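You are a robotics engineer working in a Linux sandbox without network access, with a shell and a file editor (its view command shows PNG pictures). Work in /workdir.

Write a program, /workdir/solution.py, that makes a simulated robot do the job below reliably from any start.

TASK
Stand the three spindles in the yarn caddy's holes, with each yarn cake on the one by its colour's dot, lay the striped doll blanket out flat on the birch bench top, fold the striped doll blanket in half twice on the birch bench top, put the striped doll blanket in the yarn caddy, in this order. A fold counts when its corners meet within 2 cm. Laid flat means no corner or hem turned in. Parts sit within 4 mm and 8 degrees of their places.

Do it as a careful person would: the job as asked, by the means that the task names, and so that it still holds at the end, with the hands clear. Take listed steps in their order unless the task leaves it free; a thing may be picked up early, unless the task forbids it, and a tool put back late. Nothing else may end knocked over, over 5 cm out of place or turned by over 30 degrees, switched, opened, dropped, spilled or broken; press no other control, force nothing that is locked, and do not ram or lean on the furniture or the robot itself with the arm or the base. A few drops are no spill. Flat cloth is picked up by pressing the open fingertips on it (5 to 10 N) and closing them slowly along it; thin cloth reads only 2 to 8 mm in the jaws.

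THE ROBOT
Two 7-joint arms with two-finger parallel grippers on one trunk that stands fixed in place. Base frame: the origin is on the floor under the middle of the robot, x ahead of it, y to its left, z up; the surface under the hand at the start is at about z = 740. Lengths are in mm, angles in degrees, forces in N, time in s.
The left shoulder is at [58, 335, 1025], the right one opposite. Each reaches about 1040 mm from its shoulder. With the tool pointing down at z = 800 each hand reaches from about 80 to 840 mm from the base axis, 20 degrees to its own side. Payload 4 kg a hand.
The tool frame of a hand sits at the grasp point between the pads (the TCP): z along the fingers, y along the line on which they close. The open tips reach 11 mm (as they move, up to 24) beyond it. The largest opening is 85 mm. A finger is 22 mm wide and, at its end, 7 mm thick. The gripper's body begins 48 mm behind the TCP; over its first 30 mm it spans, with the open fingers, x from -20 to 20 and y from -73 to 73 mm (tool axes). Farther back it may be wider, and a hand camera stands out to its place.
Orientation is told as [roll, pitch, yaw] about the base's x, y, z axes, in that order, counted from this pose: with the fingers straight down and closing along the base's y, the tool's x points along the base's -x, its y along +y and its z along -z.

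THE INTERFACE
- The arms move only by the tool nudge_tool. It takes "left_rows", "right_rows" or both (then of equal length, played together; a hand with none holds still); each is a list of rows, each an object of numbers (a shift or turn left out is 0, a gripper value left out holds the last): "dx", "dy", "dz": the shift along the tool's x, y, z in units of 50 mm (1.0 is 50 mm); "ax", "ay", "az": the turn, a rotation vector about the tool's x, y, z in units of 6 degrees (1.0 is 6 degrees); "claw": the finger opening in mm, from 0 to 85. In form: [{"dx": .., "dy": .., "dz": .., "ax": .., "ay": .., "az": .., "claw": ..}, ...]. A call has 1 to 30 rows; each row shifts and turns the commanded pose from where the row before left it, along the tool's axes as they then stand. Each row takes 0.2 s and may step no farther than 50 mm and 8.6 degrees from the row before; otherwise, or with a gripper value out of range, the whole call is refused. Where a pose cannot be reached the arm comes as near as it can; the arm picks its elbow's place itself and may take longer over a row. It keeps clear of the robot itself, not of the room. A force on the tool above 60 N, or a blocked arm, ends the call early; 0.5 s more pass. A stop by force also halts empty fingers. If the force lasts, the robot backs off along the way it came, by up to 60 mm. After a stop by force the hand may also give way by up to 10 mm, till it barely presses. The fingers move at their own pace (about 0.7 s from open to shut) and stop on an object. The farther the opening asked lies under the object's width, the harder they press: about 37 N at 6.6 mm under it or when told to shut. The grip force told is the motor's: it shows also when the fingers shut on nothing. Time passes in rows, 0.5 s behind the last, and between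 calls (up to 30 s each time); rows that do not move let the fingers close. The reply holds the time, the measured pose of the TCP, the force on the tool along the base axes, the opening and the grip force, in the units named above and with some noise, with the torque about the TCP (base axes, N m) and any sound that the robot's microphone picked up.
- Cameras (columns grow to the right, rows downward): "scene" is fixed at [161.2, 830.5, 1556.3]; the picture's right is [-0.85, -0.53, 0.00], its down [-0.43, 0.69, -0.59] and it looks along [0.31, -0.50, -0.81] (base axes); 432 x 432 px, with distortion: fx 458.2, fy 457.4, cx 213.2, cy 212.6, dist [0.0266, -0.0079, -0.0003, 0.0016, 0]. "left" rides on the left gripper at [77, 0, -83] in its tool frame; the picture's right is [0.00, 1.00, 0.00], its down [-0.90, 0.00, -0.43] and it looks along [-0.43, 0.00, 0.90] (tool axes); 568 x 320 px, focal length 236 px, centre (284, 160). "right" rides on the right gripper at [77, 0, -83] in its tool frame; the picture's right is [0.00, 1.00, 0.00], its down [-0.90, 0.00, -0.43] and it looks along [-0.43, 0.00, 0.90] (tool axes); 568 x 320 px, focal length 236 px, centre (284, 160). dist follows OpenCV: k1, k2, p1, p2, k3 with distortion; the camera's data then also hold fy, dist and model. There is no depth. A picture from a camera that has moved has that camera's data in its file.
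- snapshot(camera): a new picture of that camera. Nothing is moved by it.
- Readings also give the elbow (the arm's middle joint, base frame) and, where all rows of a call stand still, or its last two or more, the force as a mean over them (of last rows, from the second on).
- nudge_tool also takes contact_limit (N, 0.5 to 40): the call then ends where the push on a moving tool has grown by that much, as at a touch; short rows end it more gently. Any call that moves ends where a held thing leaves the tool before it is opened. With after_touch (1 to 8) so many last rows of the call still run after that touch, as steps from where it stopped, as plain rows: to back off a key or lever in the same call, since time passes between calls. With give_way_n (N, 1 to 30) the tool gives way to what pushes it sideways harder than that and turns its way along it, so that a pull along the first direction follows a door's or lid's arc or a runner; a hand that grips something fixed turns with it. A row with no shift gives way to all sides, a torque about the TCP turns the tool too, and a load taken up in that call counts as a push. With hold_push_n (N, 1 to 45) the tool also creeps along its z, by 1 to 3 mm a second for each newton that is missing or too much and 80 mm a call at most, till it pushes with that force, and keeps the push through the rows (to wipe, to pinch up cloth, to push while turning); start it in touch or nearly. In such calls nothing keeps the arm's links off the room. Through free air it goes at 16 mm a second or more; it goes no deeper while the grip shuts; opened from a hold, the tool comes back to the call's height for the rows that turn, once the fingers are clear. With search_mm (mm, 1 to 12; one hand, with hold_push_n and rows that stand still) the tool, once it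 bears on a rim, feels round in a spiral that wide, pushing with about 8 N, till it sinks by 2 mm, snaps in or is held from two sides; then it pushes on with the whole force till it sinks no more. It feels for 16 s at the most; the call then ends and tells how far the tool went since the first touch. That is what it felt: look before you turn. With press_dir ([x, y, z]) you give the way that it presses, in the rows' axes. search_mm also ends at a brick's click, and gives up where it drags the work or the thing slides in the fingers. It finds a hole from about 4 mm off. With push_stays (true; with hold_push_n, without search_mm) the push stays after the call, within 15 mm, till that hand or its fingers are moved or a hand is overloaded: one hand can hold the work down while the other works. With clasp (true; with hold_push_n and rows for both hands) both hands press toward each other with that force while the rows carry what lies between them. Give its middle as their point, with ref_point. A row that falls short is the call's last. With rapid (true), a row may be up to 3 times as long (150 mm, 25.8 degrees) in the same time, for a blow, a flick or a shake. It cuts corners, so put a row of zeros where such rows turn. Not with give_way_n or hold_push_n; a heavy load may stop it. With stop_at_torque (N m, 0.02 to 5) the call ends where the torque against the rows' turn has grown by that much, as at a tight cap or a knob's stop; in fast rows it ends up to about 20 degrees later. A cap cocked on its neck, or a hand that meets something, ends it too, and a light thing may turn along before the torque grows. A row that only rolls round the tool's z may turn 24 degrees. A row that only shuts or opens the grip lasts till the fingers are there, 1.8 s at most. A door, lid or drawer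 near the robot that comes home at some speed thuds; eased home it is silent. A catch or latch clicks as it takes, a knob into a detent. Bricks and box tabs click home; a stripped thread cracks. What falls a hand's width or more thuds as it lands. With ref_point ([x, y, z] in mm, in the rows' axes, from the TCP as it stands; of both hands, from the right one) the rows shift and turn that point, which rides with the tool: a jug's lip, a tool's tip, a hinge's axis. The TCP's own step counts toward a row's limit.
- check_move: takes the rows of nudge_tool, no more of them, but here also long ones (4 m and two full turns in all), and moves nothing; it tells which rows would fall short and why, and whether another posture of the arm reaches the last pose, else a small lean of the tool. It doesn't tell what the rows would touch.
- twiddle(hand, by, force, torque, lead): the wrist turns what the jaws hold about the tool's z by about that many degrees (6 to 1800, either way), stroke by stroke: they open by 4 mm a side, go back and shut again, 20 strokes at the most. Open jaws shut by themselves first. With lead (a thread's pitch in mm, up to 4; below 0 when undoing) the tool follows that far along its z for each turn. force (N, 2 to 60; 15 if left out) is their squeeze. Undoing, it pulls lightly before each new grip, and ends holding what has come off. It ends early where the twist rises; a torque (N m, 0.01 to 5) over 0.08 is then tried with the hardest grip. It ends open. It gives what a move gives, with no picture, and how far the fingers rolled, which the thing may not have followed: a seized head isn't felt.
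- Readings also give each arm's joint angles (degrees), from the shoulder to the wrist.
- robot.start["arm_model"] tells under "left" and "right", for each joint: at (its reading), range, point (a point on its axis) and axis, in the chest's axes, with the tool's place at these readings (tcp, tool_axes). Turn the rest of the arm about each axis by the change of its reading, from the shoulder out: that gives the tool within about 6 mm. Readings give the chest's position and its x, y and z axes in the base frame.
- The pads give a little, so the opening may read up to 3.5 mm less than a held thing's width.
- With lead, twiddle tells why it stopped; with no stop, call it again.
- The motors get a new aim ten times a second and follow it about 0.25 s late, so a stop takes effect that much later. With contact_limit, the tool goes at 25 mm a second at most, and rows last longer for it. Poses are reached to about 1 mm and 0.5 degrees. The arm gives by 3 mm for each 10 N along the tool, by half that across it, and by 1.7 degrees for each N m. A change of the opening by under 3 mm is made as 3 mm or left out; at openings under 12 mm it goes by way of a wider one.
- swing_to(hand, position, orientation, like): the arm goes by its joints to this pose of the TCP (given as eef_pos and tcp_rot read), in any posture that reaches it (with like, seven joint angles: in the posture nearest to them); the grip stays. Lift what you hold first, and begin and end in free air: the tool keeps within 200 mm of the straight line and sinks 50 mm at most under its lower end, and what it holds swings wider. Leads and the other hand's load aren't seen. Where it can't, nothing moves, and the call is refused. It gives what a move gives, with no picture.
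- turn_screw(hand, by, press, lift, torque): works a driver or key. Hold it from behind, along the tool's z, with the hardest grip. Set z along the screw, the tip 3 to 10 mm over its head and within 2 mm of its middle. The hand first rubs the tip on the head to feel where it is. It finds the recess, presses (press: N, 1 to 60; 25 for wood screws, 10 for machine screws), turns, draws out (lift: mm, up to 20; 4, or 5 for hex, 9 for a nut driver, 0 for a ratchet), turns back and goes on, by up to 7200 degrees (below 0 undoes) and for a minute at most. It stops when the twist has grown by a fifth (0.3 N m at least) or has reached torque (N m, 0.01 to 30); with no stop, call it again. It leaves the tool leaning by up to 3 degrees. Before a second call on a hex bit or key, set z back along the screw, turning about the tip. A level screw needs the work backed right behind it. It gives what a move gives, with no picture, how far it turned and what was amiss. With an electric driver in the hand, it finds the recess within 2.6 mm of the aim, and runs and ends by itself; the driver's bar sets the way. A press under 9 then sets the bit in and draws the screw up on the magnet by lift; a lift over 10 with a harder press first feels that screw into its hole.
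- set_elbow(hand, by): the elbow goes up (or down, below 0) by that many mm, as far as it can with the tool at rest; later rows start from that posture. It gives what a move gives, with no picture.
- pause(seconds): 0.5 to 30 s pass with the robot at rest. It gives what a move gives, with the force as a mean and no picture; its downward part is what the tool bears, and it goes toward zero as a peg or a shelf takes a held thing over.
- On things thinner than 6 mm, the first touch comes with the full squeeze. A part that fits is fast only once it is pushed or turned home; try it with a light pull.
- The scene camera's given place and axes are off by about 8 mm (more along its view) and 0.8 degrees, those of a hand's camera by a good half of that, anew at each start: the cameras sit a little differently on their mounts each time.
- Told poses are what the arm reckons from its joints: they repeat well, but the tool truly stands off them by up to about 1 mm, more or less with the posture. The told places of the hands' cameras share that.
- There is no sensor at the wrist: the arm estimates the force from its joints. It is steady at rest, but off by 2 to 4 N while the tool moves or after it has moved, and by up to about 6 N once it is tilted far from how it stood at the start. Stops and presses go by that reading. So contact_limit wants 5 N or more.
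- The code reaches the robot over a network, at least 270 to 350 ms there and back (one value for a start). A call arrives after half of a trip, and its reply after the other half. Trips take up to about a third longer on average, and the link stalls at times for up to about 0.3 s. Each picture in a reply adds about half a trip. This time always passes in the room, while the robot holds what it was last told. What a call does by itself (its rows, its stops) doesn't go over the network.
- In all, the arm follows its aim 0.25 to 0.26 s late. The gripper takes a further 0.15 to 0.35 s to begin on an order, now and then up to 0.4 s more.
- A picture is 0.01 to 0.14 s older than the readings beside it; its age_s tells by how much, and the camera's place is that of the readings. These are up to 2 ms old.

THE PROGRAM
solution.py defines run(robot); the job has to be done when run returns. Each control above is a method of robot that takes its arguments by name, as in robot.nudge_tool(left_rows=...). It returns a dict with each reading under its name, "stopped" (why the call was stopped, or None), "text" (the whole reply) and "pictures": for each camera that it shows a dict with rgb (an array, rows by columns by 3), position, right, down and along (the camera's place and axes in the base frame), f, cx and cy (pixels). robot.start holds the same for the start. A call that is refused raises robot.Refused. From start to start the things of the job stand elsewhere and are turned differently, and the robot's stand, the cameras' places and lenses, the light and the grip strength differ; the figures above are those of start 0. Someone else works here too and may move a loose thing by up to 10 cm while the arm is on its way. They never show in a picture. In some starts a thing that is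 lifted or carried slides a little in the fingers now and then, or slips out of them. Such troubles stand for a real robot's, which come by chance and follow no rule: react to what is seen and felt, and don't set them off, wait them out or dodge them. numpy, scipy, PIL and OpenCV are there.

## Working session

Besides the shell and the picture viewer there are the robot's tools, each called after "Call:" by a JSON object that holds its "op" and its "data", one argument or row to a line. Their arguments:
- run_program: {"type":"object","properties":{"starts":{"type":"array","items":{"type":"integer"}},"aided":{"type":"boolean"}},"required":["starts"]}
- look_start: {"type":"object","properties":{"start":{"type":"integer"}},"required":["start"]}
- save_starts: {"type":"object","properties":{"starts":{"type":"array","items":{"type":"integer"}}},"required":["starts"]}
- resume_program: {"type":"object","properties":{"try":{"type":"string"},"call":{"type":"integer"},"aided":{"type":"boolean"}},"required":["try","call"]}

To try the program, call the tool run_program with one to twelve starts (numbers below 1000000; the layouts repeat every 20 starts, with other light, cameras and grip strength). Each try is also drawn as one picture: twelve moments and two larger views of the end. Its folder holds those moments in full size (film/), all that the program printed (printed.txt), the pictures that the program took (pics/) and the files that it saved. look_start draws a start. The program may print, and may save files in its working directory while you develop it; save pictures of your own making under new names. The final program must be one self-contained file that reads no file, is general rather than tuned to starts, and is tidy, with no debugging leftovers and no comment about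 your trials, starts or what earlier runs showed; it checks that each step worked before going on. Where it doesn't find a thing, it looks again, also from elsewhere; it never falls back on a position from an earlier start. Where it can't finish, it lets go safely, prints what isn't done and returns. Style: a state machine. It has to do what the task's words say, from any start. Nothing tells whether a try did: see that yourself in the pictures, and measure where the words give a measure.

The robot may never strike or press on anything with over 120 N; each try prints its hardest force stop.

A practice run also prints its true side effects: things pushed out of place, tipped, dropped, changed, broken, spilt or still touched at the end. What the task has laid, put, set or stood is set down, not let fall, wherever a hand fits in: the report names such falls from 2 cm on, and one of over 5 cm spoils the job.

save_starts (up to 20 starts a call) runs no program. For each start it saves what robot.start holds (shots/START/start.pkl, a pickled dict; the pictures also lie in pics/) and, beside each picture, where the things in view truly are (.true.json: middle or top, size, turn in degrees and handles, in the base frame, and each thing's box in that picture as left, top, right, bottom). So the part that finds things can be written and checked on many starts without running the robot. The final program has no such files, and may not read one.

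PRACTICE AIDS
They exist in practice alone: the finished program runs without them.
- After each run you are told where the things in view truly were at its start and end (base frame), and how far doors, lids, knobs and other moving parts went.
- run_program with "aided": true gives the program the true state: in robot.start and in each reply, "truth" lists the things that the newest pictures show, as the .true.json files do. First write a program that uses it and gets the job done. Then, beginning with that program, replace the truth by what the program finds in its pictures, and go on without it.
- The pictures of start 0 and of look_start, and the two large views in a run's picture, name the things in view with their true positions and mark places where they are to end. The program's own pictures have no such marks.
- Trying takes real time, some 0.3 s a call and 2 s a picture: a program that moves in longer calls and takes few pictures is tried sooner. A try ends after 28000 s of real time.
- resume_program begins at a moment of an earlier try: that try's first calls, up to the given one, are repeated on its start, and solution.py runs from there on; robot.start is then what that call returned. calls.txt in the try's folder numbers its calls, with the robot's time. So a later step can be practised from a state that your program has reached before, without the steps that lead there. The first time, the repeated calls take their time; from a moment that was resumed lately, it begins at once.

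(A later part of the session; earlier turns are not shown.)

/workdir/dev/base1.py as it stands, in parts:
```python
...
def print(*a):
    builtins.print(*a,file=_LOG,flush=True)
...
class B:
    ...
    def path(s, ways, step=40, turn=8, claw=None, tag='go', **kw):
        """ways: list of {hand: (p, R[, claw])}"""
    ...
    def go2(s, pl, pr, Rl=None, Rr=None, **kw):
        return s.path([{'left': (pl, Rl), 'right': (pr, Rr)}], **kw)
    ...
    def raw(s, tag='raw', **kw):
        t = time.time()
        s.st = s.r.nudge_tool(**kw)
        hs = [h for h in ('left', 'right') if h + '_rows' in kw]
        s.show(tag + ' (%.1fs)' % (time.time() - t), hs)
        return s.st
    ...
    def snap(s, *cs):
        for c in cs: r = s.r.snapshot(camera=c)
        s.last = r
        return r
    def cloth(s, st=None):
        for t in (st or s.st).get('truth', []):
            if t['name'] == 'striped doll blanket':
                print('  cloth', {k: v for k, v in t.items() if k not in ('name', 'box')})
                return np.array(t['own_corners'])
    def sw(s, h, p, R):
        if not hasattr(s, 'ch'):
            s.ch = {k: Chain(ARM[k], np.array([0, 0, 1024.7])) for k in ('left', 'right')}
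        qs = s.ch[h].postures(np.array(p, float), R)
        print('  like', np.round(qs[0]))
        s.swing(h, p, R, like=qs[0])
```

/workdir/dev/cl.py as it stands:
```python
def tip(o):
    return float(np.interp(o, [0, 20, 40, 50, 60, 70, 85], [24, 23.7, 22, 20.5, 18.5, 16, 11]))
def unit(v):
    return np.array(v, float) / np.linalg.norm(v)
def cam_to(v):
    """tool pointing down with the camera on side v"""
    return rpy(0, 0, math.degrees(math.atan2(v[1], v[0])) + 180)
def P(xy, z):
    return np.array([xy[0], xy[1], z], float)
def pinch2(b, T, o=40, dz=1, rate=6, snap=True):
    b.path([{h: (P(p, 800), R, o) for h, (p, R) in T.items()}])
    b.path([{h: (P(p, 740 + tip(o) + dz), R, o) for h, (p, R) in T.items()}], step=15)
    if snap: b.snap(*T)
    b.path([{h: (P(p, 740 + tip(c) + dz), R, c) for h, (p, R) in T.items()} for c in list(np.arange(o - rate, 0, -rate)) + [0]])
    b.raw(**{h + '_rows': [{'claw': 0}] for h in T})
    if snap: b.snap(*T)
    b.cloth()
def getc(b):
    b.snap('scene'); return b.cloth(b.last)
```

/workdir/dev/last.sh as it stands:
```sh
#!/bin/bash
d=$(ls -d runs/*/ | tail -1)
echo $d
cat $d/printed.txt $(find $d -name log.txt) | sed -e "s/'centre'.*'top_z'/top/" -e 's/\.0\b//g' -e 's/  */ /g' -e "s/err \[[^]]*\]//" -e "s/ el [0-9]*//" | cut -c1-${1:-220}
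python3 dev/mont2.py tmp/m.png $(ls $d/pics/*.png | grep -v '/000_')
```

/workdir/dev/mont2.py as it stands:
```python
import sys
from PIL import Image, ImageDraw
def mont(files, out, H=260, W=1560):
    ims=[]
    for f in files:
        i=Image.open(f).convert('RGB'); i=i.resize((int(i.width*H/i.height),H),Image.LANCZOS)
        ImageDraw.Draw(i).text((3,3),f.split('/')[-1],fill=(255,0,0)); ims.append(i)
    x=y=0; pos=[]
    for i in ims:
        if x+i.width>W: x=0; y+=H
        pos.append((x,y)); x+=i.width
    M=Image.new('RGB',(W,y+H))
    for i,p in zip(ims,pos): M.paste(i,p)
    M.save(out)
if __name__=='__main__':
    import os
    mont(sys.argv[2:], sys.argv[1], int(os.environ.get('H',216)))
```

```bash
cd /workdir; dev/last.sh | sed -e 's/ q \[.*//'; tail -1 runs/009*/calls.txt
```

```text
runs/009_start17/
 cloth {top: 747, 'own_corners': [[688, -38, 743], [687, 236, 743], [350, 237, 743], [352, -39, 743]], 'lies_open': 1}
 like [26. 63. -0. 19. 0. 98. 64.]
swing (12.9s) right at [673.9 -23.6 949.7] [ 0.1 -0.2 -89.9]  F [-0.2, -0.3, -0.5] open 60.1 0.1 t 115.2
go (4.2s) left at [672.7 220.3 799.6] [ -0.4 0.2 -89.9]  F [0.6, 0.1, -0.4] open 39.5 0 t 117.8
go (4.2s) right at [673.5 -24.2 799.5] [ 0.1 -0.2 -89.9]  F [-0.4, -0.7, -0.9] open 40 0 t 117.8
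go (3.6s) left at [672.3 221. 765.6] [ -0.2 0.1 -89.9]  F [-0.8, 0.6, 2.7] open 40 1.2 t 119.2
go (3.6s) right at [674.4 -23.6 764.9] [ 0.1 -0.1 -89.9]  F [0.2, -0.2, 2.3] open 40.3 0.4 t 119.2
go (22.2s) left at [673. 220.5 767.2] [ 0. -0.1 -90.2]  F [-0.7, -0.6, 3.1] open 4.4 25 t 123.3
go (22.2s) right at [673.7 -24. 766.3] [ -0.2 0.2 -90. ]  F [-1.6, -0.9, 3] open 3.9 24.4 t 123.3
raw (7.3s) left at [673. 220.5 767.2] [ 0. -0.1 -90.2]  F [-0.7, -0.6, 3.1] open 4.4 24.6 t 124.3
raw (7.3s) right at [673.7 -24. 766.3] [ -0.2 0.2 -90. ]  F [-1.6, -0.8, 3.1] open 3.9 24.6 t 124.3
 cloth {top: 757, 'own_corners': [[675, -38, 742], [674, 236, 743], [366, 238, 743], [366, -39, 743]], 'lies_open': 0.96}
go (11.4s) left at [657.6 221.4 820.1] [ -0.2 -0.1 -90.2]  F [-0.7, -0.1, -1.4] open 3.9 24.7 t 126
go (11.4s) right at [659. -24.4 819.4] [ -0.2 0.2 -90. ]  F [0.1, -0.7, -1] open 3.9 24.9 t 126
 cloth {top: 810, 'own_corners': [[660, -38, 795], [658, 236, 796], [366, 238, 743], [366, -39, 743]], 'lies_open': 0.91}
go (12.7s) left at [602.4 221.2 879.9] [ -0.2 0. -90.2]  F [0.2, 0.3, -1.9] open 3.9 25 t 127.8
go (12.7s) right at [604. -23.8 879.6] [ -0.2 0.2 -90. ]  F [-1.1, -1.2, -2] open 3.9 24.5 t 127.8
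 cloth {top: 869, 'own_corners': [[605, -38, 855], [603, 236, 856], [366, 238, 743], [366, -39, 743]], 'lies_open': 0.75}
go (11.3s) left at [522.4 220.9 910.1] [ -0.1 -0.1 -90.2]  F [0.5, -0.9, -0.6] open 3.9 25 t 129.6
go (11.3s) right at [523.7 -24.8 910.1] [ -0.2 0.1 -90. ]  F [1, -0.4, -1.2] open 3.9 24.9 t 129.6
 cloth {top: 900, 'own_corners': [[525, -39, 886], [523, 236, 886], [366, 238, 743], [366, -39, 743]], 'lies_open': 0.52}
go (9.5s) left at [452.5 221.1 890.4] [ -0.1 -0.1 -90.2]  F [0.6, 0.3, -1.7] open 3.9 25.2 t 131.2
go (9.5s) right at [453. -24.7 890. ] [ -0.1 0.2 -90. ]  F [-0.6, 0.3, -2.1] open 3.9 25.4 t 131.2
 cloth {top: 880, 'own_corners': [[454, -39, 866], [453, 236, 866], [366, 238, 743], [366, -39, 743]], 'lies_open': 0.48}
go (10.9s) left at [402.3 220.7 840.6] [ -0.1 0. -90.2]  F [-1.5, 1, 0.7] open 3.9 24.6 t 132.9
go (10.9s) right at [403.9 -25.8 839.4] [ -0.1 0.2 -90. ]  F [-0.7, -0.2, -0.5] open 3.9 25.3 t 132.9
 cloth {top: 830, 'own_corners': [[405, -40, 815], [403, 235, 816], [366, 238, 743], [366, -39, 743]], 'lies_open': 0.48}
go (7.4s) left at [382.6 220.8 810.6] [ -0.2 0. -90.2]  F [1.2, 0, -0.7] open 3.9 24.2 t 134.1
go (7.4s) right at [383.9 -25.9 809.4] [ -0.2 0.1 -90. ]  F [-0.2, -0.9, -1.6] open 3.9 24.7 t 134.1
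 cloth {top: 800, 'own_corners': [[385, -40, 785], [383, 236, 787], [366, 238, 743], [366, -39, 743]], 'lies_open': 0.48}
go (5.9s) left at [376.1 221. 790.6] [ -0.1 -0.1 -90.2]  F [0.8, -0.3, -0.2] open 3.9 25.2 t 136.8
go (5.9s) right at [377.8 -25.4 789. ] [ -0.2 0.2 -90. ]  F [-0.7, 0.9, -1.4] open 3.9 24.1 t 136.8
 cloth {top: 780, 'own_corners': [[379, -39, 765], [377, 236, 766], [366, 238, 743], [366, -39, 743]], 'lies_open': 0.48}
raw (6.3s) left at [376. 221.1 791.1] [ -0.3 -0.1 -90.2]  F [0, -0.3, -0.6] open 60.3 0.1 t 139.3
raw (6.3s) right at [378.1 -25. 790. ] [ 0. -0.2 -90. ]  F [0.8, 0, -1.8] open 60.3 0 t 139.3
 cloth {top: 754, 'own_corners': [[338, -39, 743], [337, 237, 746], [366, 238, 743], [366, -39, 743]], 'lies_open': 0.54}
go (1.2s) left at [376.5 220.9 851.6] [ -0.1 -0.1 -90.2]  F [-0.2, 0, -1.1] open 60.3 0 t 140.7
go (1.2s) right at [377.9 -24.8 849.9] [ 0.1 -0.1 -90. ]  F [0.2, 0, -0.8] open 60.3 0.1 t 140.7
 cloth {top: 754, 'own_corners': [[338, -39, 743], [337, 237, 746], [366, 238, 743], [366, -39, 743]], 'lies_open': 0.54}
go (2.5s) left at [471.5 398.8 999.2] [ -0.3 0. -90.2]  F [0.6, 0.6, -1.4] open 60.3 0.1 t 145.2
go (2.5s) right at [449.6 150.2 999.2] [ 0. -0.2 -90. ]  F [-0.8, -0.7, -0.8] open 60.3 0 t 145.2
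 cloth {top: 754, 'own_corners': [[338, -39, 743], [337, 237, 746], [366, 238, 743], [366, -39, 743]], 'lies_open': 0.54}
100 146.0 s snapshot
```

View /workdir/tmp/m.png

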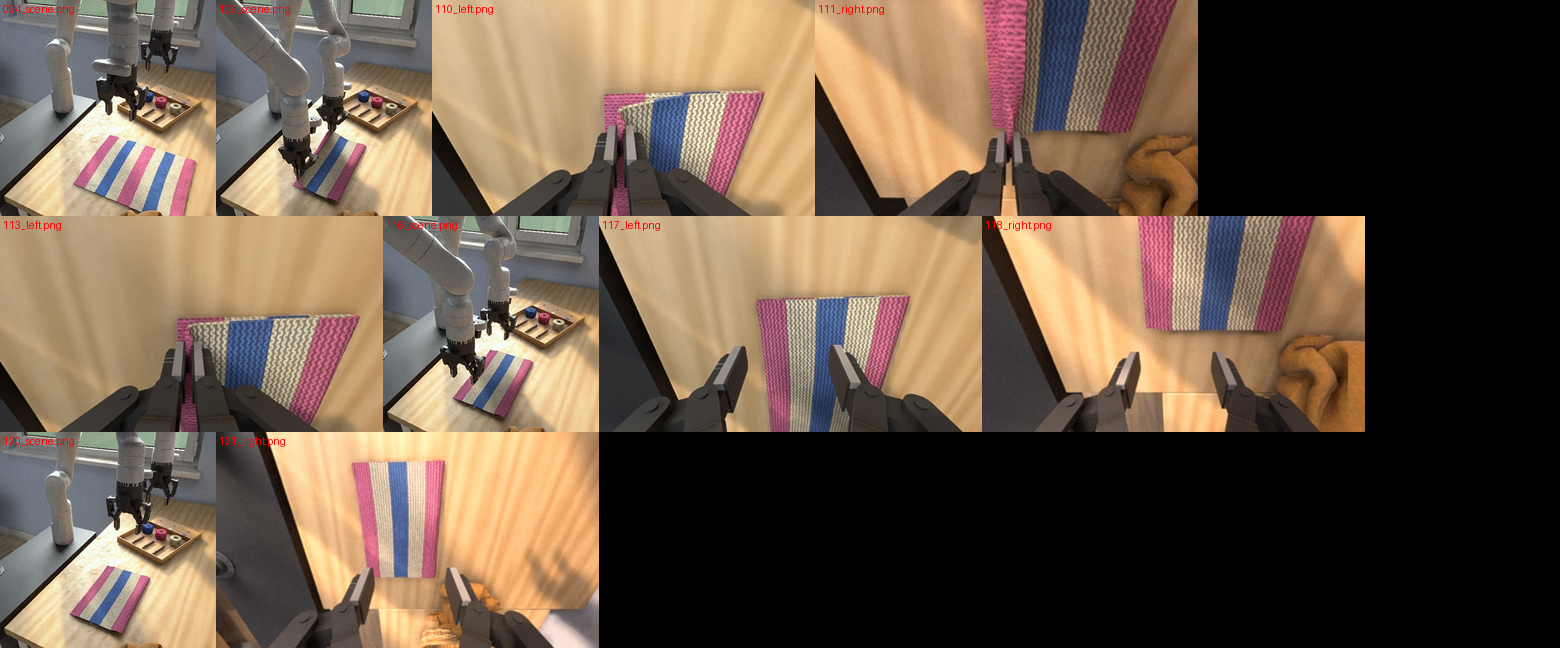

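```bash
cd /workdir && cat >> dev/cl.py <<'EOF'
def pinch3(b, T, n, o=40, inner=34, dz=1, rate=4, snap=False):
    """T: hand -> (point on the hem, R); n: outward normal; the inner finger stays put"""
    def at(c, z=None):
        return {h: (P(p - n * (inner - c / 2), 740 + tip(c) + dz if z is None else z), R, c) for h, (p, R) in T.items()}
    b.path([at(o, 800)])
    b.path([at(o)], step=15)
    if snap: b.snap(*T)
    w = [at(c) for c in np.arange(o - rate, 11, -rate)]
    last = {h: (v[0], v[1], 0) for h, v in at(5).items()}
    b.path(w + [last])
    b.raw(**{h + '_rows': [{'claw': 0}] for h in T})
    if snap: b.snap(*T)
    b.cloth()
EOF
cat > dev/e6.py <<'EOF'
def run(robot):
    b = B(robot)
    C = getc(b)
    Rr, L = C[0][:2], C[1][:2]
    u = unit(L - Rr); n = np.array([u[1], -u[0]])
    T = {'left': (L - 14 * u, cam_to(u)), 'right': (Rr + 14 * u, cam_to(u))}
    b.sw('right', P(T['right'][0], 950), T['right'][1])
    pinch3(b, T, n)
    def at(*sz, **kw):
        b.path([{h: (P(p - s * n, z), R) for h, (p, R) in T.items()} for s, z in sz], step=25); b.cloth()
    at((40, 820), (90, 880), (165, 905), (230, 885), (280, 835), (296, 800), (300, 780))
    b.raw(left_rows=[{'claw': 60}], right_rows=[{'claw': 60}]); b.cloth()
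    at((300, 850))
    b.go2([450, 300, 1000], [350, -200, 1000]); C = b.cloth()
    b.snap('scene', 'left')
    print('MARK')
    n = np.array([0, 1.]); e = np.array([(C[1][0] + C[2][0]) / 2 + 82, 237])
    T = {'left': (e, cam_to([1, 0]))}
    b.sw('left', P(e, 950), T['left'][1])
    pinch3(b, T, n, snap=True)
    at((40, 810), (80, 850), (135, 870)); b.snap('scene', 'left')
    at((190, 855), (225, 820), (238, 790)); b.snap('scene', 'left')
    b.raw(left_rows=[{'claw': 60}]); b.cloth()
    at((238, 900)); b.snap('scene', 'left')
EOF
cat dev/base1.py dev/kin.py dev/armdata.py dev/cl.py dev/e6.py > solution.py
```

```text
(no output)
```

Call:
{"op": "resume_program", "data": {
  "try": "runs/008_start17",
  "call": 75,
  "aided": true
}}

```text
start 17: the program crashed; ended at 105 s after 1 calls; force stops 0; side effects: none; picture: runs/010_start17/film.png
truly, at the start (base frame, mm): caddy spindle middle [385.0, 475.0, 752.0], turned -21.0 degrees; yarn cake middle [474.0, 542.0, 766.0], turned 159.0 degrees; caddy spindle middle [441.0, 454.0, 752.0], turned -21.0 degrees; yarn cake middle [548.0, 514.0, 766.0], turned 159.0 degrees; caddy spindle middle [497.0, 433.0, 752.0], turned -21.0 degrees; yarn cake middle [399.0, 570.0, 766.0], turned 159.0 degrees; striped doll blanket middle [397.0, 171.0, 765.0], its own corners [[412.0, 152.0, 743.0], [412.0, 260.0, 743.0], [352.0, 236.0, 758.0], [327.0, 44.0, 743.0]], 26% lying open; birch bench top top [585.0, 455.0, 740.0], turned -90.0 degrees; yarn caddy top [456.0, 496.0, 746.0], turned -21.0 degrees; yarn caddy middle [472.0, 537.0, 756.0], turned -21.0 degrees; orange jumper middle [613.0, -137.0, 769.0], its own corners (two of the hem, then the upper outer ends) [[719.0, -144.0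, 744.0], [515.0, -207.0, 743.0], [559.0, -148.0, 743.0], [610.0, -86.0, 743.0]], the middle of its top edge [644.0, -191.0, 741.0], 17% lying open
truly, at the end (base frame, mm): caddy spindle middle [385.0, 475.0, 752.0], turned -21.0 degrees; yarn cake middle [474.0, 542.0, 766.0], turned 159.0 degrees; caddy spindle middle [441.0, 454.0, 752.0], turned -21.0 degrees; yarn cake middle [548.0, 514.0, 766.0], turned 159.0 degrees; caddy spindle middle [497.0, 433.0, 752.0], turned -21.0 degrees; yarn cake middle [399.0, 570.0, 766.0], turned 159.0 degrees; striped doll blanket middle [518.0, 100.0, 743.0], its own corners [[688.0, -38.0, 743.0], [687.0, 236.0, 743.0], [350.0, 237.0, 743.0], [352.0, -39.0, 743.0]], 100% lying open; birch bench top top [585.0, 455.0, 740.0], turned -90.0 degrees; yarn caddy top [456.0, 496.0, 746.0], turned -21.0 degrees; yarn caddy middle [472.0, 537.0, 756.0], turned -21.0 degrees; orange jumper middle [613.0, -137.0, 769.0], its own corners (two of the hem, then the upper outer ends) [[719.0, -144.0, 744.0], [515.0, -207.0, 743.0], [559.0, -148.0, 743.0], [610.0, -86.0, 743.0]], the middle of its top edge [644.0, -191.0, 741.0], 17% lying open
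Traceback (most recent call last):
  File "solution.py", line 193, in run
    b.sw('right', P(T['right'][0], 950), T['right'][1])
    ~~~~^^^^^^^^^^^^^^^^^^^^^^^^^^^^^^^^^^^^^^^^^^^^^^^
  File "solution.py", line 90, in sw
    print('  like', np.round(qs[0]))
                             ~~^^^
IndexError: list index out of range
```

```bash
cd /workdir; H=260 dev/last.sh | sed -e 's/ q \[.*//'; tail -22 runs/010*/calls.txt | tr '\n' ';'
```

```text
runs/010_start17/
Traceback (most recent call last):
 File "solution.py", line 193, in run
 b.sw('right', P(T['right'][0], 950), T['right'][1])
 ~~~~^^^^^^^^^^^^^^^^^^^^^^^^^^^^^^^^^^^^^^^^^^^^^^^
 File "solution.py", line 90, in sw
 print(' like', np.round(qs[0]))
 ~~^^^
IndexError: list index out of range
 cloth {top: 747, 'own_corners': [[688, -38, 743], [687, 236, 743], [350, 237, 743], [352, -39, 743]], 'lies_open': 1}
55 79.4 s snapshot;56 79.9 s snapshot;57 83.0 s nudge_tool;58 85.0 s nudge_tool;59 85.4 s snapshot;60 85.8 s snapshot;61 86.3 s snapshot;62 87.7 s nudge_tool;63 89.6 s nudge_tool;64 91.7 s nudge_tool;65 93.7 s nudge_tool;66 95.3 s nudge_tool;67 95.6 s snapshot;68 96.0 s snapshot;69 96.5 s snapshot;70 98.5 s nudge_tool;71 100.1 s nudge_tool;72 100.5 s snapshot;73 100.9 s snapshot;74 101.4 s snapshot;75 104.0 s nudge_tool;76 104.3 s snapshot;
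```

View /workdir/tmp/m.png

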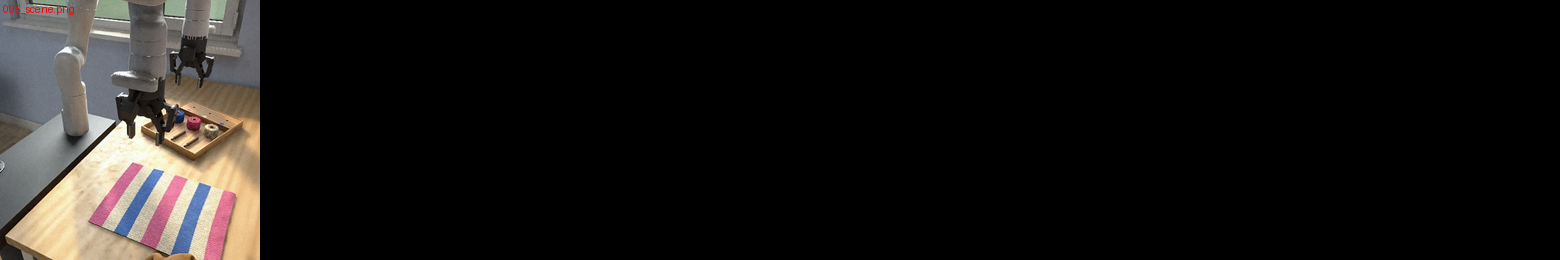

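```bash
cd /workdir && sed -i "s/b.sw('right', P(T\['right'\]\[0\], 950), T\['right'\]\[1\])/b.sw('right', [560, -24, 950], T['right'][1])/" dev/e6.py && cat dev/base1.py dev/kin.py dev/armdata.py dev/cl.py dev/e6.py > solution.py
```

```text
(no output)
```

Call:
{"op": "resume_program", "data": {
  "try": "runs/008_start17",
  "call": 75,
  "aided": true
}}

```text
start 17: the program ran to its end; ended at 159 s after 29 calls; force stops 0; side effects: none; picture: runs/011_start17/film.png
truly, at the start (base frame, mm): caddy spindle middle [385.0, 475.0, 752.0], turned -21.0 degrees; yarn cake middle [474.0, 542.0, 766.0], turned 159.0 degrees; caddy spindle middle [441.0, 454.0, 752.0], turned -21.0 degrees; yarn cake middle [548.0, 514.0, 766.0], turned 159.0 degrees; caddy spindle middle [497.0, 433.0, 752.0], turned -21.0 degrees; yarn cake middle [399.0, 570.0, 766.0], turned 159.0 degrees; striped doll blanket middle [397.0, 171.0, 765.0], its own corners [[412.0, 152.0, 743.0], [412.0, 260.0, 743.0], [352.0, 236.0, 758.0], [327.0, 44.0, 743.0]], 26% lying open; birch bench top top [585.0, 455.0, 740.0], turned -90.0 degrees; yarn caddy top [456.0, 496.0, 746.0], turned -21.0 degrees; yarn caddy middle [472.0, 537.0, 756.0], turned -21.0 degrees; orange jumper middle [613.0, -137.0, 769.0], its own corners (two of the hem, then the upper outer ends) [[719.0, -144.0, 744.0], [515.0, -207.0, 743.0], [559.0, -148.0, 743.0], [610.0, -86.0, 743.0]], the middle of its top edge [644.0, -191.0, 741.0], 17% lying open
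truly, at the end (base frame, mm): caddy spindle middle [385.0, 475.0, 752.0], turned -21.0 degrees; yarn cake middle [474.0, 542.0, 766.0], turned 159.0 degrees; caddy spindle middle [441.0, 454.0, 752.0], turned -21.0 degrees; yarn cake middle [548.0, 514.0, 766.0], turned 159.0 degrees; caddy spindle middle [497.0, 433.0, 752.0], turned -21.0 degrees; yarn cake middle [399.0, 570.0, 766.0], turned 159.0 degrees; striped doll blanket middle [431.0, 28.0, 752.0], its own corners [[349.0, -39.0, 747.0], [355.0, -48.0, 751.0], [355.0, -31.0, 759.0], [358.0, -39.0, 743.0]], 27% lying open; birch bench top top [585.0, 455.0, 740.0], turned -90.0 degrees; yarn caddy top [456.0, 496.0, 746.0], turned -21.0 degrees; orange jumper middle [613.0, -137.0, 769.0], its own corners (two of the hem, then the upper outer ends) [[719.0, -144.0, 744.0], [515.0, -207.0, 743.0], [559.0, -148.0, 743.0], [610.0, -86.0, 743.0]], the middle of its top edge [644.0, -191.0, 741.0], 17% lying open; low basket middle [618.0, -345.0, 770.0], turned -87.0 degrees
```

```bash
cd /workdir; H=260 dev/last.sh | sed -e 's/ q \[.*//'; tail -22 runs/011*/calls.txt | tr '\n' ';'
```

```text
runs/011_start17/
 cloth {top: 747, 'own_corners': [[688, -38, 743], [687, 236, 743], [350, 237, 743], [352, -39, 743]], 'lies_open': 1}
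 like [31. 42. -1. 62. 0. 76. 59.]
swing (10.5s) right at [559.4 -23.4 949.6] [ 0.1 -0.2 -89.6]  F [0.4, 0.3, -1.1] open 60.1 0.1 t 114.9
go (4.0s) left at [672.7 221.1 799.6] [ -0.4 0.2 -89.9]  F [0.8, -0.3, -1] open 39.5 0 t 117.5
go (4.0s) right at [674.5 -24.6 800. ] [ 0. -0.2 -89.6]  F [-0.9, -1.3, -0.6] open 40 0 t 117.5
go (3.0s) left at [672.8 220.8 765.5] [ -0.2 0.1 -89.9]  F [-1, 0, 4.2] open 40.3 1.5 t 118.9
go (3.0s) right at [674.9 -24.1 764.8] [ 0.1 -0.2 -89.6]  F [0.9, 0, 2.2] open 40.3 0.4 t 118.9
go (11.7s) left at [656.2 220.5 767.3] [ -0.1 0.1 -90.1]  F [0.8, -0.2, 3.1] open 4.4 25 t 121.9
go (11.7s) right at [657.7 -24.9 766.4] [ 0.3 0. -89.7]  F [0.2, -0.3, 2] open 3.9 24.4 t 121.9
raw (6.3s) left at [656.2 220.5 767.3] [ -0.1 0.1 -90.1]  F [0.8, -0.2, 3.2] open 4.4 24.6 t 122.9
raw (6.3s) right at [657.7 -24.9 766.4] [ 0.3 0. -89.8]  F [0.2, -0.4, 2.1] open 3.9 24.6 t 122.9
 cloth {top: 758, 'own_corners': [[659, -39, 743], [657, 236, 743], [353, 237, 743], [354, -39, 743]], 'lies_open': 0.94}
go (27.1s) left at [386.2 220.9 780.5] [ -0.3 0.2 -90.1]  F [0, 0.4, -0.9] open 3.9 24.7 t 127.7
go (27.1s) right at [387.8 -25.4 779.1] [ 0. -0.1 -89.7]  F [-0.8, 0.2, -0.3] open 3.9 25 t 127.7
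 cloth {top: 772, 'own_corners': [[389, -39, 755], [387, 236, 757], [355, 237, 743], [360, -40, 743]], 'lies_open': 0.5}
raw (9.0s) left at [386.4 221.1 780.8] [ -0.2 -0.1 -90.1]  F [0, -0.5, -1.3] open 60.3 0.1 t 129.8
raw (9.0s) right at [388. -25.6 779.5] [ -0.1 -0.1 -89.7]  F [-1, 0, -1.3] open 60.1 0.1 t 129.8
 cloth {top: 768, 'own_corners': [[363, -38, 768], [362, 235, 768], [354, 238, 743], [358, -40, 743]], 'lies_open': 0.5}
go (4.8s) left at [386.7 221.2 850.9] [ -0.1 -0.1 -90.1]  F [0.5, 0.5, -1.9] open 60.1 0 t 131.2
go (4.8s) right at [388.1 -25.9 849.5] [ -0.1 0. -89.7]  F [-0.2, 0.6, -2.7] open 60.1 0 t 131.2
 cloth {top: 756, 'own_corners': [[350, -40, 752], [350, 237, 756], [354, 238, 743], [358, -40, 743]], 'lies_open': 0.52}
go (2.2s) left at [ 450.4 300. 1000. ] [ -0.2 -0.1 -90.1]  F [0.2, 0.2, 0] open 60.1 0.1 t 133.2
go (2.2s) right at [ 350.8 -200.7 999.7] [ 0. 0.2 -89.7]  F [0.9, -0.5, -1.5] open 60.1 0.1 t 133.2
 cloth {top: 756, 'own_corners': [[350, -40, 752], [350, 237, 756], [354, 238, 743], [358, -40, 743]], 'lies_open': 0.52}
MARK
 like [ 13. 17. -1. 106. 0. 58. -14.]
swing (5.4s) left at [433.8 236.6 950.1] [ 0. -0.2 -179.9]  F [0, 0.4, -1.2] open 60.1 0.1 t 139.4
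go (1.7s) left at [433.5 222.8 800.1] [ 0.1 0. -179.9]  F [-0.7, 1.1, -0.3] open 40 0 t 141.1
go (3.0s) left at [434.5 221.8 766.9] [ 0.4 0.1 179.9]  F [-2.1, -0.8, 8.6] open 41.1 1.2 t 142.5
go (12.5s) left at [435.4 206.6 769.4] [ 0.1 0.3 180. ]  F [-1, 3.1, 8.6] open 8.3 24.3 t 145.9
raw (4.3s) left at [435.4 206.6 769.4] [ 0.1 0.3 180. ]  F [-1, 3.1, 8.6] open 8.3 24.2 t 147
 cloth {top: 768, 'own_corners': [[350, -38, 752], [362, 237, 764], [365, 238, 748], [358, -39, 743]], 'lies_open': 0.49}
go (11.0s) left at [433.6 102.4 870. ] [ 0. 0.3 180. ]  F [-1, 0.1, -1] open 7.3 21.3 t 149.9
 cloth {top: 872, 'own_corners': [[350, -38, 752], [373, 145, 853], [384, 146, 841], [358, -38, 743]], 'lies_open': 0.32}
go (8.6s) left at [433.7 -0.7 789.8] [ 0. 0.3 180. ]  F [0, -0.8, -0.3] open 7.3 21.2 t 153.2
 cloth {top: 797, 'own_corners': [[349, -39, 750], [356, 16, 790], [363, 26, 781], [358, -39, 743]], 'lies_open': 0.26}
raw (7.3s) left at [433.7 -0.5 790.1] [ 0.1 0.2 180. ]  F [-0.2, -1.2, -0.5] open 60.1 0 t 156.1
 cloth {top: 780, 'own_corners': [[349, -39, 749], [357, -48, 758], [355, -31, 762], [358, -39, 743]], 'lies_open': 0.26}
go (4.0s) left at [433.8 -0.5 899.9] [ 0. 0.2 -180. ]  F [0.2, 0.1, -0.1] open 60.1 0.2 t 157.9
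 cloth {top: 770, 'own_corners': [[349, -39, 747], [355, -48, 751], [355, -31, 759], [358, -39, 743]], 'lies_open': 0.27}
83 129.8 s nudge_tool;84 131.2 s nudge_tool;85 133.2 s nudge_tool;86 133.6 s snapshot;87 134.1 s snapshot;88 139.4 s swing_to;89 141.1 s nudge_tool;90 142.5 s nudge_tool;91 142.9 s snapshot;92 145.9 s nudge_tool;93 147.0 s nudge_tool;94 147.3 s snapshot;95 149.9 s nudge_tool;96 150.2 s snapshot;97 150.8 s snapshot;98 153.2 s nudge_tool;99 153.5 s snapshot;100 154.0 s snapshot;101 156.1 s nudge_tool;102 157.9 s nudge_tool;103 158.2 s snapshot;104 158.9 s snapshot;
```

View /workdir/tmp/m.png

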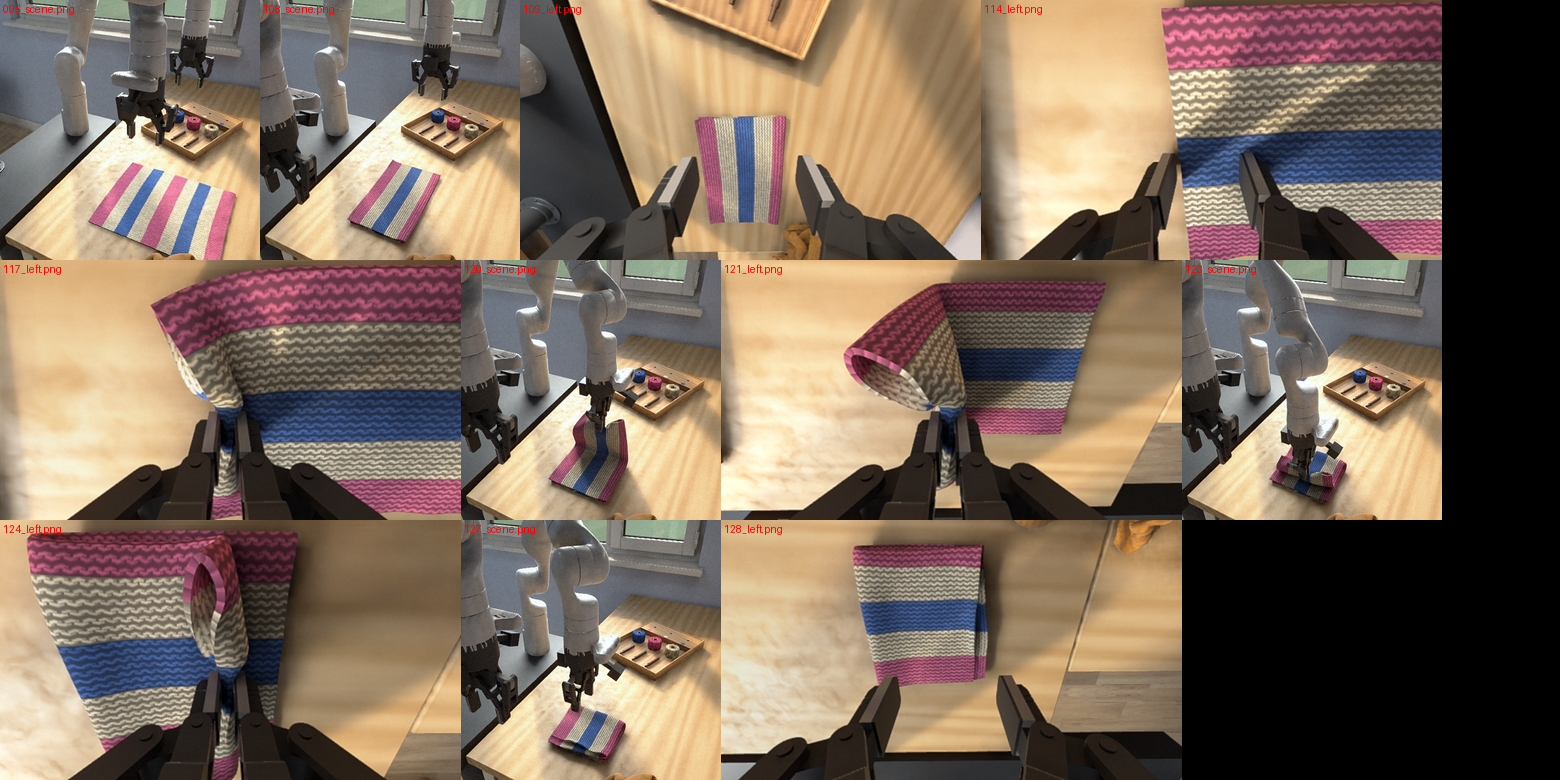

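```bash
cd /workdir && cat >> dev/cl.py <<'EOF'
def spread(b):
    C = b.cloth()
    D = np.linalg.norm(C[:, None] - C[None], axis=2); D2 = np.linalg.norm(C[:, None, :2] - C[None, :, :2], axis=2)
    print('   SPREAD 3d %.1f 2d %.1f' % (D.max(), D2.max()))
def carry(b, e, n, length, cam, o=50, inner=40, dz=3, rel=782):
    T = {'left': (np.array(e, float), cam_to(cam))}; n = np.array(n, float)
    def at(*sz, **kw):
        b.path([{h: (P(p - s * n, z), R) for h, (p, R) in T.items()} for s, z in sz], step=25); spread(b)
    b.sw('left', P(e, 900), T['left'][1])
    pinch3(b, T, n, o=o, inner=inner, dz=dz, snap=True)
    at((inner + 5, 810), (inner + 40, 870), (length - 20, 950)); b.snap('scene', 'left')
    at((length - 20, 775 + length - inner), (length - 50, 750 + length - inner), (inner + 15, 810), (inner - 5, rel)); b.snap('scene', 'left')
    b.raw(left_rows=[{'claw': 60}]); spread(b)
    at((inner - 5, 900)); b.snap('scene', 'left')
EOF
cat > dev/e7.py <<'EOF'
def run(robot):
    b = B(robot)
    getc(b)
    carry(b, [435, 102], [0, 1], 145, [1, 0])
EOF
cat dev/base1.py dev/kin.py dev/armdata.py dev/cl.py dev/e7.py > solution.py
```

```text
(no output)
```

Call:
{"op": "resume_program", "data": {
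  "try": "runs/011_start17",
  "call": 102,
  "aided": true
}}

```text
start 17: the program ran to its end; ended at 180 s after 18 calls; force stops 0; side effects: none; picture: runs/012_start17/film.png
truly, at the start (base frame, mm): caddy spindle middle [385.0, 475.0, 752.0], turned -21.0 degrees; yarn cake middle [474.0, 542.0, 766.0], turned 159.0 degrees; caddy spindle middle [441.0, 454.0, 752.0], turned -21.0 degrees; yarn cake middle [548.0, 514.0, 766.0], turned 159.0 degrees; caddy spindle middle [497.0, 433.0, 752.0], turned -21.0 degrees; yarn cake middle [399.0, 570.0, 766.0], turned 159.0 degrees; striped doll blanket middle [397.0, 171.0, 765.0], its own corners [[412.0, 152.0, 743.0], [412.0, 260.0, 743.0], [352.0, 236.0, 758.0], [327.0, 44.0, 743.0]], 26% lying open; birch bench top top [585.0, 455.0, 740.0], turned -90.0 degrees; yarn caddy top [456.0, 496.0, 746.0], turned -21.0 degrees; yarn caddy middle [472.0, 537.0, 756.0], turned -21.0 degrees; orange jumper middle [613.0, -137.0, 769.0], its own corners (two of the hem, then the upper outer ends) [[719.0, -144.0, 744.0], [515.0, -207.0, 743.0], [559.0, -148.0, 743.0], [610.0, -86.0, 743.0]], the middle of its top edge [644.0, -191.0, 741.0], 17% lying open
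truly, at the end (base frame, mm): caddy spindle middle [385.0, 475.0, 752.0], turned -21.0 degrees; yarn cake middle [474.0, 542.0, 766.0], turned 159.0 degrees; caddy spindle middle [441.0, 454.0, 752.0], turned -21.0 degrees; yarn cake middle [548.0, 514.0, 766.0], turned 159.0 degrees; caddy spindle middle [497.0, 433.0, 752.0], turned -21.0 degrees; yarn cake middle [399.0, 570.0, 766.0], turned 159.0 degrees; striped doll blanket middle [426.0, 14.0, 754.0], its own corners [[352.0, -18.0, 743.0], [348.0, -55.0, 743.0], [343.0, -42.0, 759.0], [379.0, 5.0, 742.0]], 25% lying open; birch bench top top [585.0, 455.0, 740.0], turned -90.0 degrees; yarn caddy top [456.0, 496.0, 746.0], turned -21.0 degrees; orange jumper middle [613.0, -137.0, 769.0], its own corners (two of the hem, then the upper outer ends) [[719.0, -144.0, 744.0], [515.0, -207.0, 743.0], [559.0, -148.0, 743.0], [610.0, -86.0, 743.0]], the middle of its top edge [644.0, -191.0, 741.0], 17% lying open; low basket middle [618.0, -345.0, 770.0], turned -87.0 degrees
```

```bash
cd /workdir; H=230 dev/last.sh | sed -e 's/ q \[.*//' | grep -v '^go.*open 60'; cp tmp/m.png tmp/mA.png; sed -i 's/carry(b.*/carry(b, [435, -46], [0, -1], 145, [1, 0])/' dev/e7.py; cat dev/base1.py dev/kin.py dev/armdata.py dev/cl.py dev/e7.py > solution.py
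```

```text
runs/012_start17/
 cloth {top: 770, 'own_corners': [[349, -39, 747], [355, -48, 751], [355, -31, 759], [358, -39, 743]], 'lies_open': 0.27}
 like [ 31. 27. -1. 101. 0. 53. -31.]
swing (1.4s) left at [435.3 102.3 900.5] [ 0.1 0.2 180. ]  F [-0.2, -0.9, -0.1] open 60.1 0.1 t 160.1
go (1.1s) left at [434.6 86.4 799.6] [ -0.1 0. 180. ]  F [0.4, 1.1, -1.6] open 49.9 0 t 161.6
go (2.4s) left at [435.1 83.7 768.8] [ 0.6 0.3 179.8]  F [-3.1, -1.5, 9.7] open 52 3.2 t 163
go (11.4s) left at [439.8 69.1 773.4] [ -0.5 0.3 -179.9]  F [1.4, 7, 22.7] open 8.8 25 t 166.3
raw (3.9s) left at [439.9 69.1 773.4] [ -0.5 0.2 -179.8]  F [0.7, 7.2, 23] open 8.8 24.9 t 167.4
 cloth {top: 778, 'own_corners': [[356, -33, 747], [361, -43, 751], [362, -26, 759], [365, -33, 743]], 'lies_open': 0.24}
go (10.4s) left at [432. -24.8 938.1] [ -0.3 -0.5 -179.9]  F [-0.3, 0.2, -1.9] open 8.3 24.5 t 170.6
 cloth {top: 939, 'own_corners': [[362, -6, 790], [358, -23, 789], [352, -42, 819], [379, 15, 784]], 'lies_open': 0.11}
 SPREAD 3d 72.1 2d 63.1
go (12.1s) left at [435.4 66.3 782.2] [ 0.3 -0.3 180. ]  F [-1.4, -0.4, -0.3] open 8.3 25 t 174.4
 cloth {top: 783, 'own_corners': [[356, -16, 743], [355, -42, 743], [350, -32, 762], [383, 18, 742]], 'lies_open': 0.23}
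 SPREAD 3d 66.2 2d 66.2
raw (7.6s) left at [434.5 66.8 781.1] [ 0.3 -0.3 180. ]  F [-0.9, 0.3, -1.7] open 60.1 0 t 177
 cloth {top: 780, 'own_corners': [[353, -18, 743], [348, -55, 743], [343, -42, 758], [380, 5, 742]], 'lies_open': 0.25}
 SPREAD 3d 68 2d 68
 cloth {top: 777, 'own_corners': [[352, -18, 743], [348, -55, 743], [343, -42, 759], [379, 5, 742]], 'lies_open': 0.25}
 SPREAD 3d 67.5 2d 67.5
```

Call:
{"op": "resume_program", "data": {
  "try": "runs/011_start17",
  "call": 102,
  "aided": true
}}

```text
start 17: the program ran to its end; ended at 180 s after 18 calls; force stops 0; side effects: none; picture: runs/013_start17/film.png
truly, at the start (base frame, mm): caddy spindle middle [385.0, 475.0, 752.0], turned -21.0 degrees; yarn cake middle [474.0, 542.0, 766.0], turned 159.0 degrees; caddy spindle middle [441.0, 454.0, 752.0], turned -21.0 degrees; yarn cake middle [548.0, 514.0, 766.0], turned 159.0 degrees; caddy spindle middle [497.0, 433.0, 752.0], turned -21.0 degrees; yarn cake middle [399.0, 570.0, 766.0], turned 159.0 degrees; striped doll blanket middle [397.0, 171.0, 765.0], its own corners [[412.0, 152.0, 743.0], [412.0, 260.0, 743.0], [352.0, 236.0, 758.0], [327.0, 44.0, 743.0]], 26% lying open; birch bench top top [585.0, 455.0, 740.0], turned -90.0 degrees; yarn caddy top [456.0, 496.0, 746.0], turned -21.0 degrees; yarn caddy middle [472.0, 537.0, 756.0], turned -21.0 degrees; orange jumper middle [613.0, -137.0, 769.0], its own corners (two of the hem, then the upper outer ends) [[719.0, -144.0, 744.0], [515.0, -207.0, 743.0], [559.0, -148.0, 743.0], [610.0, -86.0, 743.0]], the middle of its top edge [644.0, -191.0, 741.0], 17% lying open
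truly, at the end (base frame, mm): caddy spindle middle [385.0, 475.0, 752.0], turned -21.0 degrees; yarn cake middle [474.0, 542.0, 766.0], turned 159.0 degrees; caddy spindle middle [441.0, 454.0, 752.0], turned -21.0 degrees; yarn cake middle [548.0, 514.0, 766.0], turned 159.0 degrees; caddy spindle middle [497.0, 433.0, 752.0], turned -21.0 degrees; yarn cake middle [399.0, 570.0, 766.0], turned 159.0 degrees; striped doll blanket middle [438.0, 52.0, 752.0], its own corners [[378.0, -26.0, 743.0], [352.0, -14.0, 743.0], [352.0, 3.0, 754.0], [349.0, 24.0, 743.0]], 28% lying open; birch bench top top [585.0, 455.0, 740.0], turned -90.0 degrees; yarn caddy top [456.0, 496.0, 746.0], turned -21.0 degrees; orange jumper middle [613.0, -137.0, 769.0], its own corners (two of the hem, then the upper outer ends) [[719.0, -144.0, 744.0], [515.0, -207.0, 743.0], [559.0, -148.0, 743.0], [610.0, -86.0, 743.0]], the middle of its top edge [644.0, -191.0, 741.0], 17% lying open; low basket middle [618.0, -345.0, 770.0], turned -87.0 degrees
```

```bash
cd /workdir; H=230 dev/last.sh | sed -e 's/ q \[.*//' | grep -v '^go.*open 60'; cp tmp/m.png tmp/mB.png; sed -i 's/carry(b.*/carry(b, [350, 15], [-1, 0], 170, [0, 1])/' dev/e7.py; cat dev/base1.py dev/kin.py dev/armdata.py dev/cl.py dev/e7.py > solution.py
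```

```text
runs/013_start17/
 cloth {top: 770, 'own_corners': [[349, -39, 747], [355, -48, 751], [355, -31, 759], [358, -39, 743]], 'lies_open': 0.27}
 like [ 45. 37. -1. 81. 0. 61. -45.]
swing (1.8s) left at [435.1 -45.8 900.1] [ -0.2 0.1 180. ]  F [-0.5, 0.5, 0.2] open 60.1 0 t 159.9
go (1.6s) left at [434.8 -30.8 799.7] [ -0.1 0. 180. ]  F [-0.1, -0.1, -0.6] open 49.9 0 t 161.3
go (4.1s) left at [435.4 -31. 770.1] [ -0.4 0.3 -179.9]  F [-2.6, 2.2, 12.5] open 51.2 3.2 t 162.7
go (18.1s) left at [437.2 -14.5 773.6] [ 1.2 0.1 179.7]  F [-0.1, -4.1, 21.9] open 9.6 25.1 t 166.3
raw (5.1s) left at [437.3 -14.4 773.6] [ 1.2 0.1 179.7]  F [-0.1, -3.9, 21.5] open 9.6 24.9 t 167.4
 cloth {top: 777, 'own_corners': [[362, -44, 751], [364, -53, 765], [363, -35, 776], [359, -43, 743]], 'lies_open': 0.24}
go (12.8s) left at [433.1 82.9 937.8] [ -0.6 -0.5 -179.9]  F [0.1, 0.1, -1.7] open 6.8 18.4 t 170.5
 cloth {top: 939, 'own_corners': [[364, 76, 901], [359, 99, 903], [370, 125, 909], [372, -1, 743]], 'lies_open': 0.13}
 SPREAD 3d 208.4 2d 126
go (10.2s) left at [436.1 -10.9 782.7] [ -0.2 0.2 -179.9]  F [-0.8, 0.9, 1] open 6.8 19.3 t 174.3
 cloth {top: 784, 'own_corners': [[381, -49, 745], [357, -38, 764], [355, -22, 768], [351, 0, 743]], 'lies_open': 0.26}
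 SPREAD 3d 57.5 2d 57.5
raw (7.2s) left at [435.1 -10.7 782.1] [ -0.3 0.3 180. ]  F [-0.5, -0.6, -0.8] open 60.1 0 t 176.9
 cloth {top: 773, 'own_corners': [[379, -26, 744], [354, -14, 743], [353, 3, 755], [349, 24, 743]], 'lies_open': 0.28}
 SPREAD 3d 58.3 2d 58.3
 cloth {top: 771, 'own_corners': [[378, -26, 743], [352, -14, 743], [352, 3, 754], [349, 24, 743]], 'lies_open': 0.28}
 SPREAD 3d 57.8 2d 57.8
```

Call:
{"op": "resume_program", "data": {
  "try": "runs/011_start17",
  "call": 102,
  "aided": true
}}

```text
start 17: the program ran to its end; ended at 185 s after 18 calls; force stops 0; side effects: none; picture: runs/014_start17/film.png
truly, at the start (base frame, mm): caddy spindle middle [385.0, 475.0, 752.0], turned -21.0 degrees; yarn cake middle [474.0, 542.0, 766.0], turned 159.0 degrees; caddy spindle middle [441.0, 454.0, 752.0], turned -21.0 degrees; yarn cake middle [548.0, 514.0, 766.0], turned 159.0 degrees; caddy spindle middle [497.0, 433.0, 752.0], turned -21.0 degrees; yarn cake middle [399.0, 570.0, 766.0], turned 159.0 degrees; striped doll blanket middle [397.0, 171.0, 765.0], its own corners [[412.0, 152.0, 743.0], [412.0, 260.0, 743.0], [352.0, 236.0, 758.0], [327.0, 44.0, 743.0]], 26% lying open; birch bench top top [585.0, 455.0, 740.0], turned -90.0 degrees; yarn caddy top [456.0, 496.0, 746.0], turned -21.0 degrees; yarn caddy middle [472.0, 537.0, 756.0], turned -21.0 degrees; orange jumper middle [613.0, -137.0, 769.0], its own corners (two of the hem, then the upper outer ends) [[719.0, -144.0, 744.0], [515.0, -207.0, 743.0], [559.0, -148.0, 743.0], [610.0, -86.0, 743.0]], the middle of its top edge [644.0, -191.0, 741.0], 17% lying open
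truly, at the end (base frame, mm): caddy spindle middle [385.0, 475.0, 752.0], turned -21.0 degrees; yarn cake middle [474.0, 542.0, 766.0], turned 159.0 degrees; caddy spindle middle [441.0, 454.0, 752.0], turned -21.0 degrees; yarn cake middle [548.0, 514.0, 766.0], turned 159.0 degrees; caddy spindle middle [497.0, 433.0, 752.0], turned -21.0 degrees; yarn cake middle [399.0, 570.0, 766.0], turned 159.0 degrees; striped doll blanket middle [439.0, 37.0, 755.0], its own corners [[356.0, -35.0, 743.0], [359.0, -44.0, 746.0], [362.0, -30.0, 754.0], [455.0, -10.0, 747.0]], 26% lying open; birch bench top top [585.0, 455.0, 740.0], turned -90.0 degrees; yarn caddy top [456.0, 496.0, 746.0], turned -21.0 degrees; orange jumper middle [613.0, -137.0, 769.0], its own corners (two of the hem, then the upper outer ends) [[719.0, -144.0, 744.0], [515.0, -207.0, 743.0], [559.0, -148.0, 743.0], [610.0, -86.0, 743.0]], the middle of its top edge [644.0, -191.0, 741.0], 17% lying open; low basket middle [618.0, -345.0, 770.0], turned -87.0 degrees
```

```bash
cd /workdir; H=230 dev/last.sh | sed -e 's/ q \[.*//' | grep -v '^go.*open 60'; cp tmp/m.png tmp/mC.png; python3 -c "
from PIL import Image
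ims=[Image.open(f'tmp/m{k}.png') for k in 'ABC']
M=Image.new('RGB',(1560,sum(i.height for i in ims))); y=0
for i in ims: M.paste(i,(0,y)); y+=i.height
M.save('tmp/m.png')"
```

```text
runs/014_start17/
 cloth {top: 770, 'own_corners': [[349, -39, 747], [355, -48, 751], [355, -31, 759], [358, -39, 743]], 'lies_open': 0.27}
 like [ 48. 26. 1. 103. -0. 52. -137.]
swing (5.8s) left at [350. 15.3 900.1] [ 0.2 0. -90. ]  F [-0.7, 0.1, -1.4] open 60.1 0 t 164.3
go (1.2s) left at [364.5 15.5 799.4] [ 0. 0.1 -90. ]  F [0.4, -0.7, 0.4] open 49.9 0.1 t 165.8
go (3.2s) left at [368.6 14.8 769. ] [ 0.9 -0.2 -89.8]  F [3.1, 2.9, 10.3] open 52 3.3 t 167.2
go (18.9s) left at [383.1 10.7 771.6] [ -0.4 -0.4 -90.1]  F [-5, -2.6, 20.6] open 22.9 16.3 t 170.6
raw (7.1s) left at [383.7 10.1 773.4] [ -0.4 -0.4 -90.5]  F [-5.9, -1.8, 25] open 9.6 24.8 t 171.9
 cloth {top: 788, 'own_corners': [[347, -23, 754], [347, -34, 760], [388, -40, 783], [347, -38, 743]], 'lies_open': 0.24}
go (14.5s) left at [502.5 17.5 938.6] [ -0.6 0.5 -90.1]  F [-1.2, -0.8, -2.3] open 9.9 24.4 t 175.3
 cloth {top: 952, 'own_corners': [[469, -19, 915], [469, -27, 917], [507, -33, 945], [464, -27, 789]], 'lies_open': 0.13}
 SPREAD 3d 161.9 2d 43.4
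go (13.6s) left at [385.7 15.7 781.6] [ 0. 0.1 -90.1]  F [0.5, -0.1, 0.2] open 9.9 24.7 t 179.1
 cloth {top: 793, 'own_corners': [[353, -21, 754], [353, -29, 756], [389, -35, 789], [445, -10, 746]], 'lies_open': 0.22}
 SPREAD 3d 94.5 2d 93.9
raw (6.9s) left at [385.5 15.2 781.6] [ 0.1 0.1 -90.2]  F [-0.3, 0.1, -0.5] open 60.3 0 t 181.8
 cloth {top: 778, 'own_corners': [[357, -33, 743], [359, -43, 746], [363, -28, 754], [455, -10, 747]], 'lies_open': 0.25}
 SPREAD 3d 101.5 2d 101.5
 cloth {top: 778, 'own_corners': [[356, -35, 743], [359, -44, 746], [362, -30, 754], [455, -10, 747]], 'lies_open': 0.26}
 SPREAD 3d 102.2 2d 102.1
```

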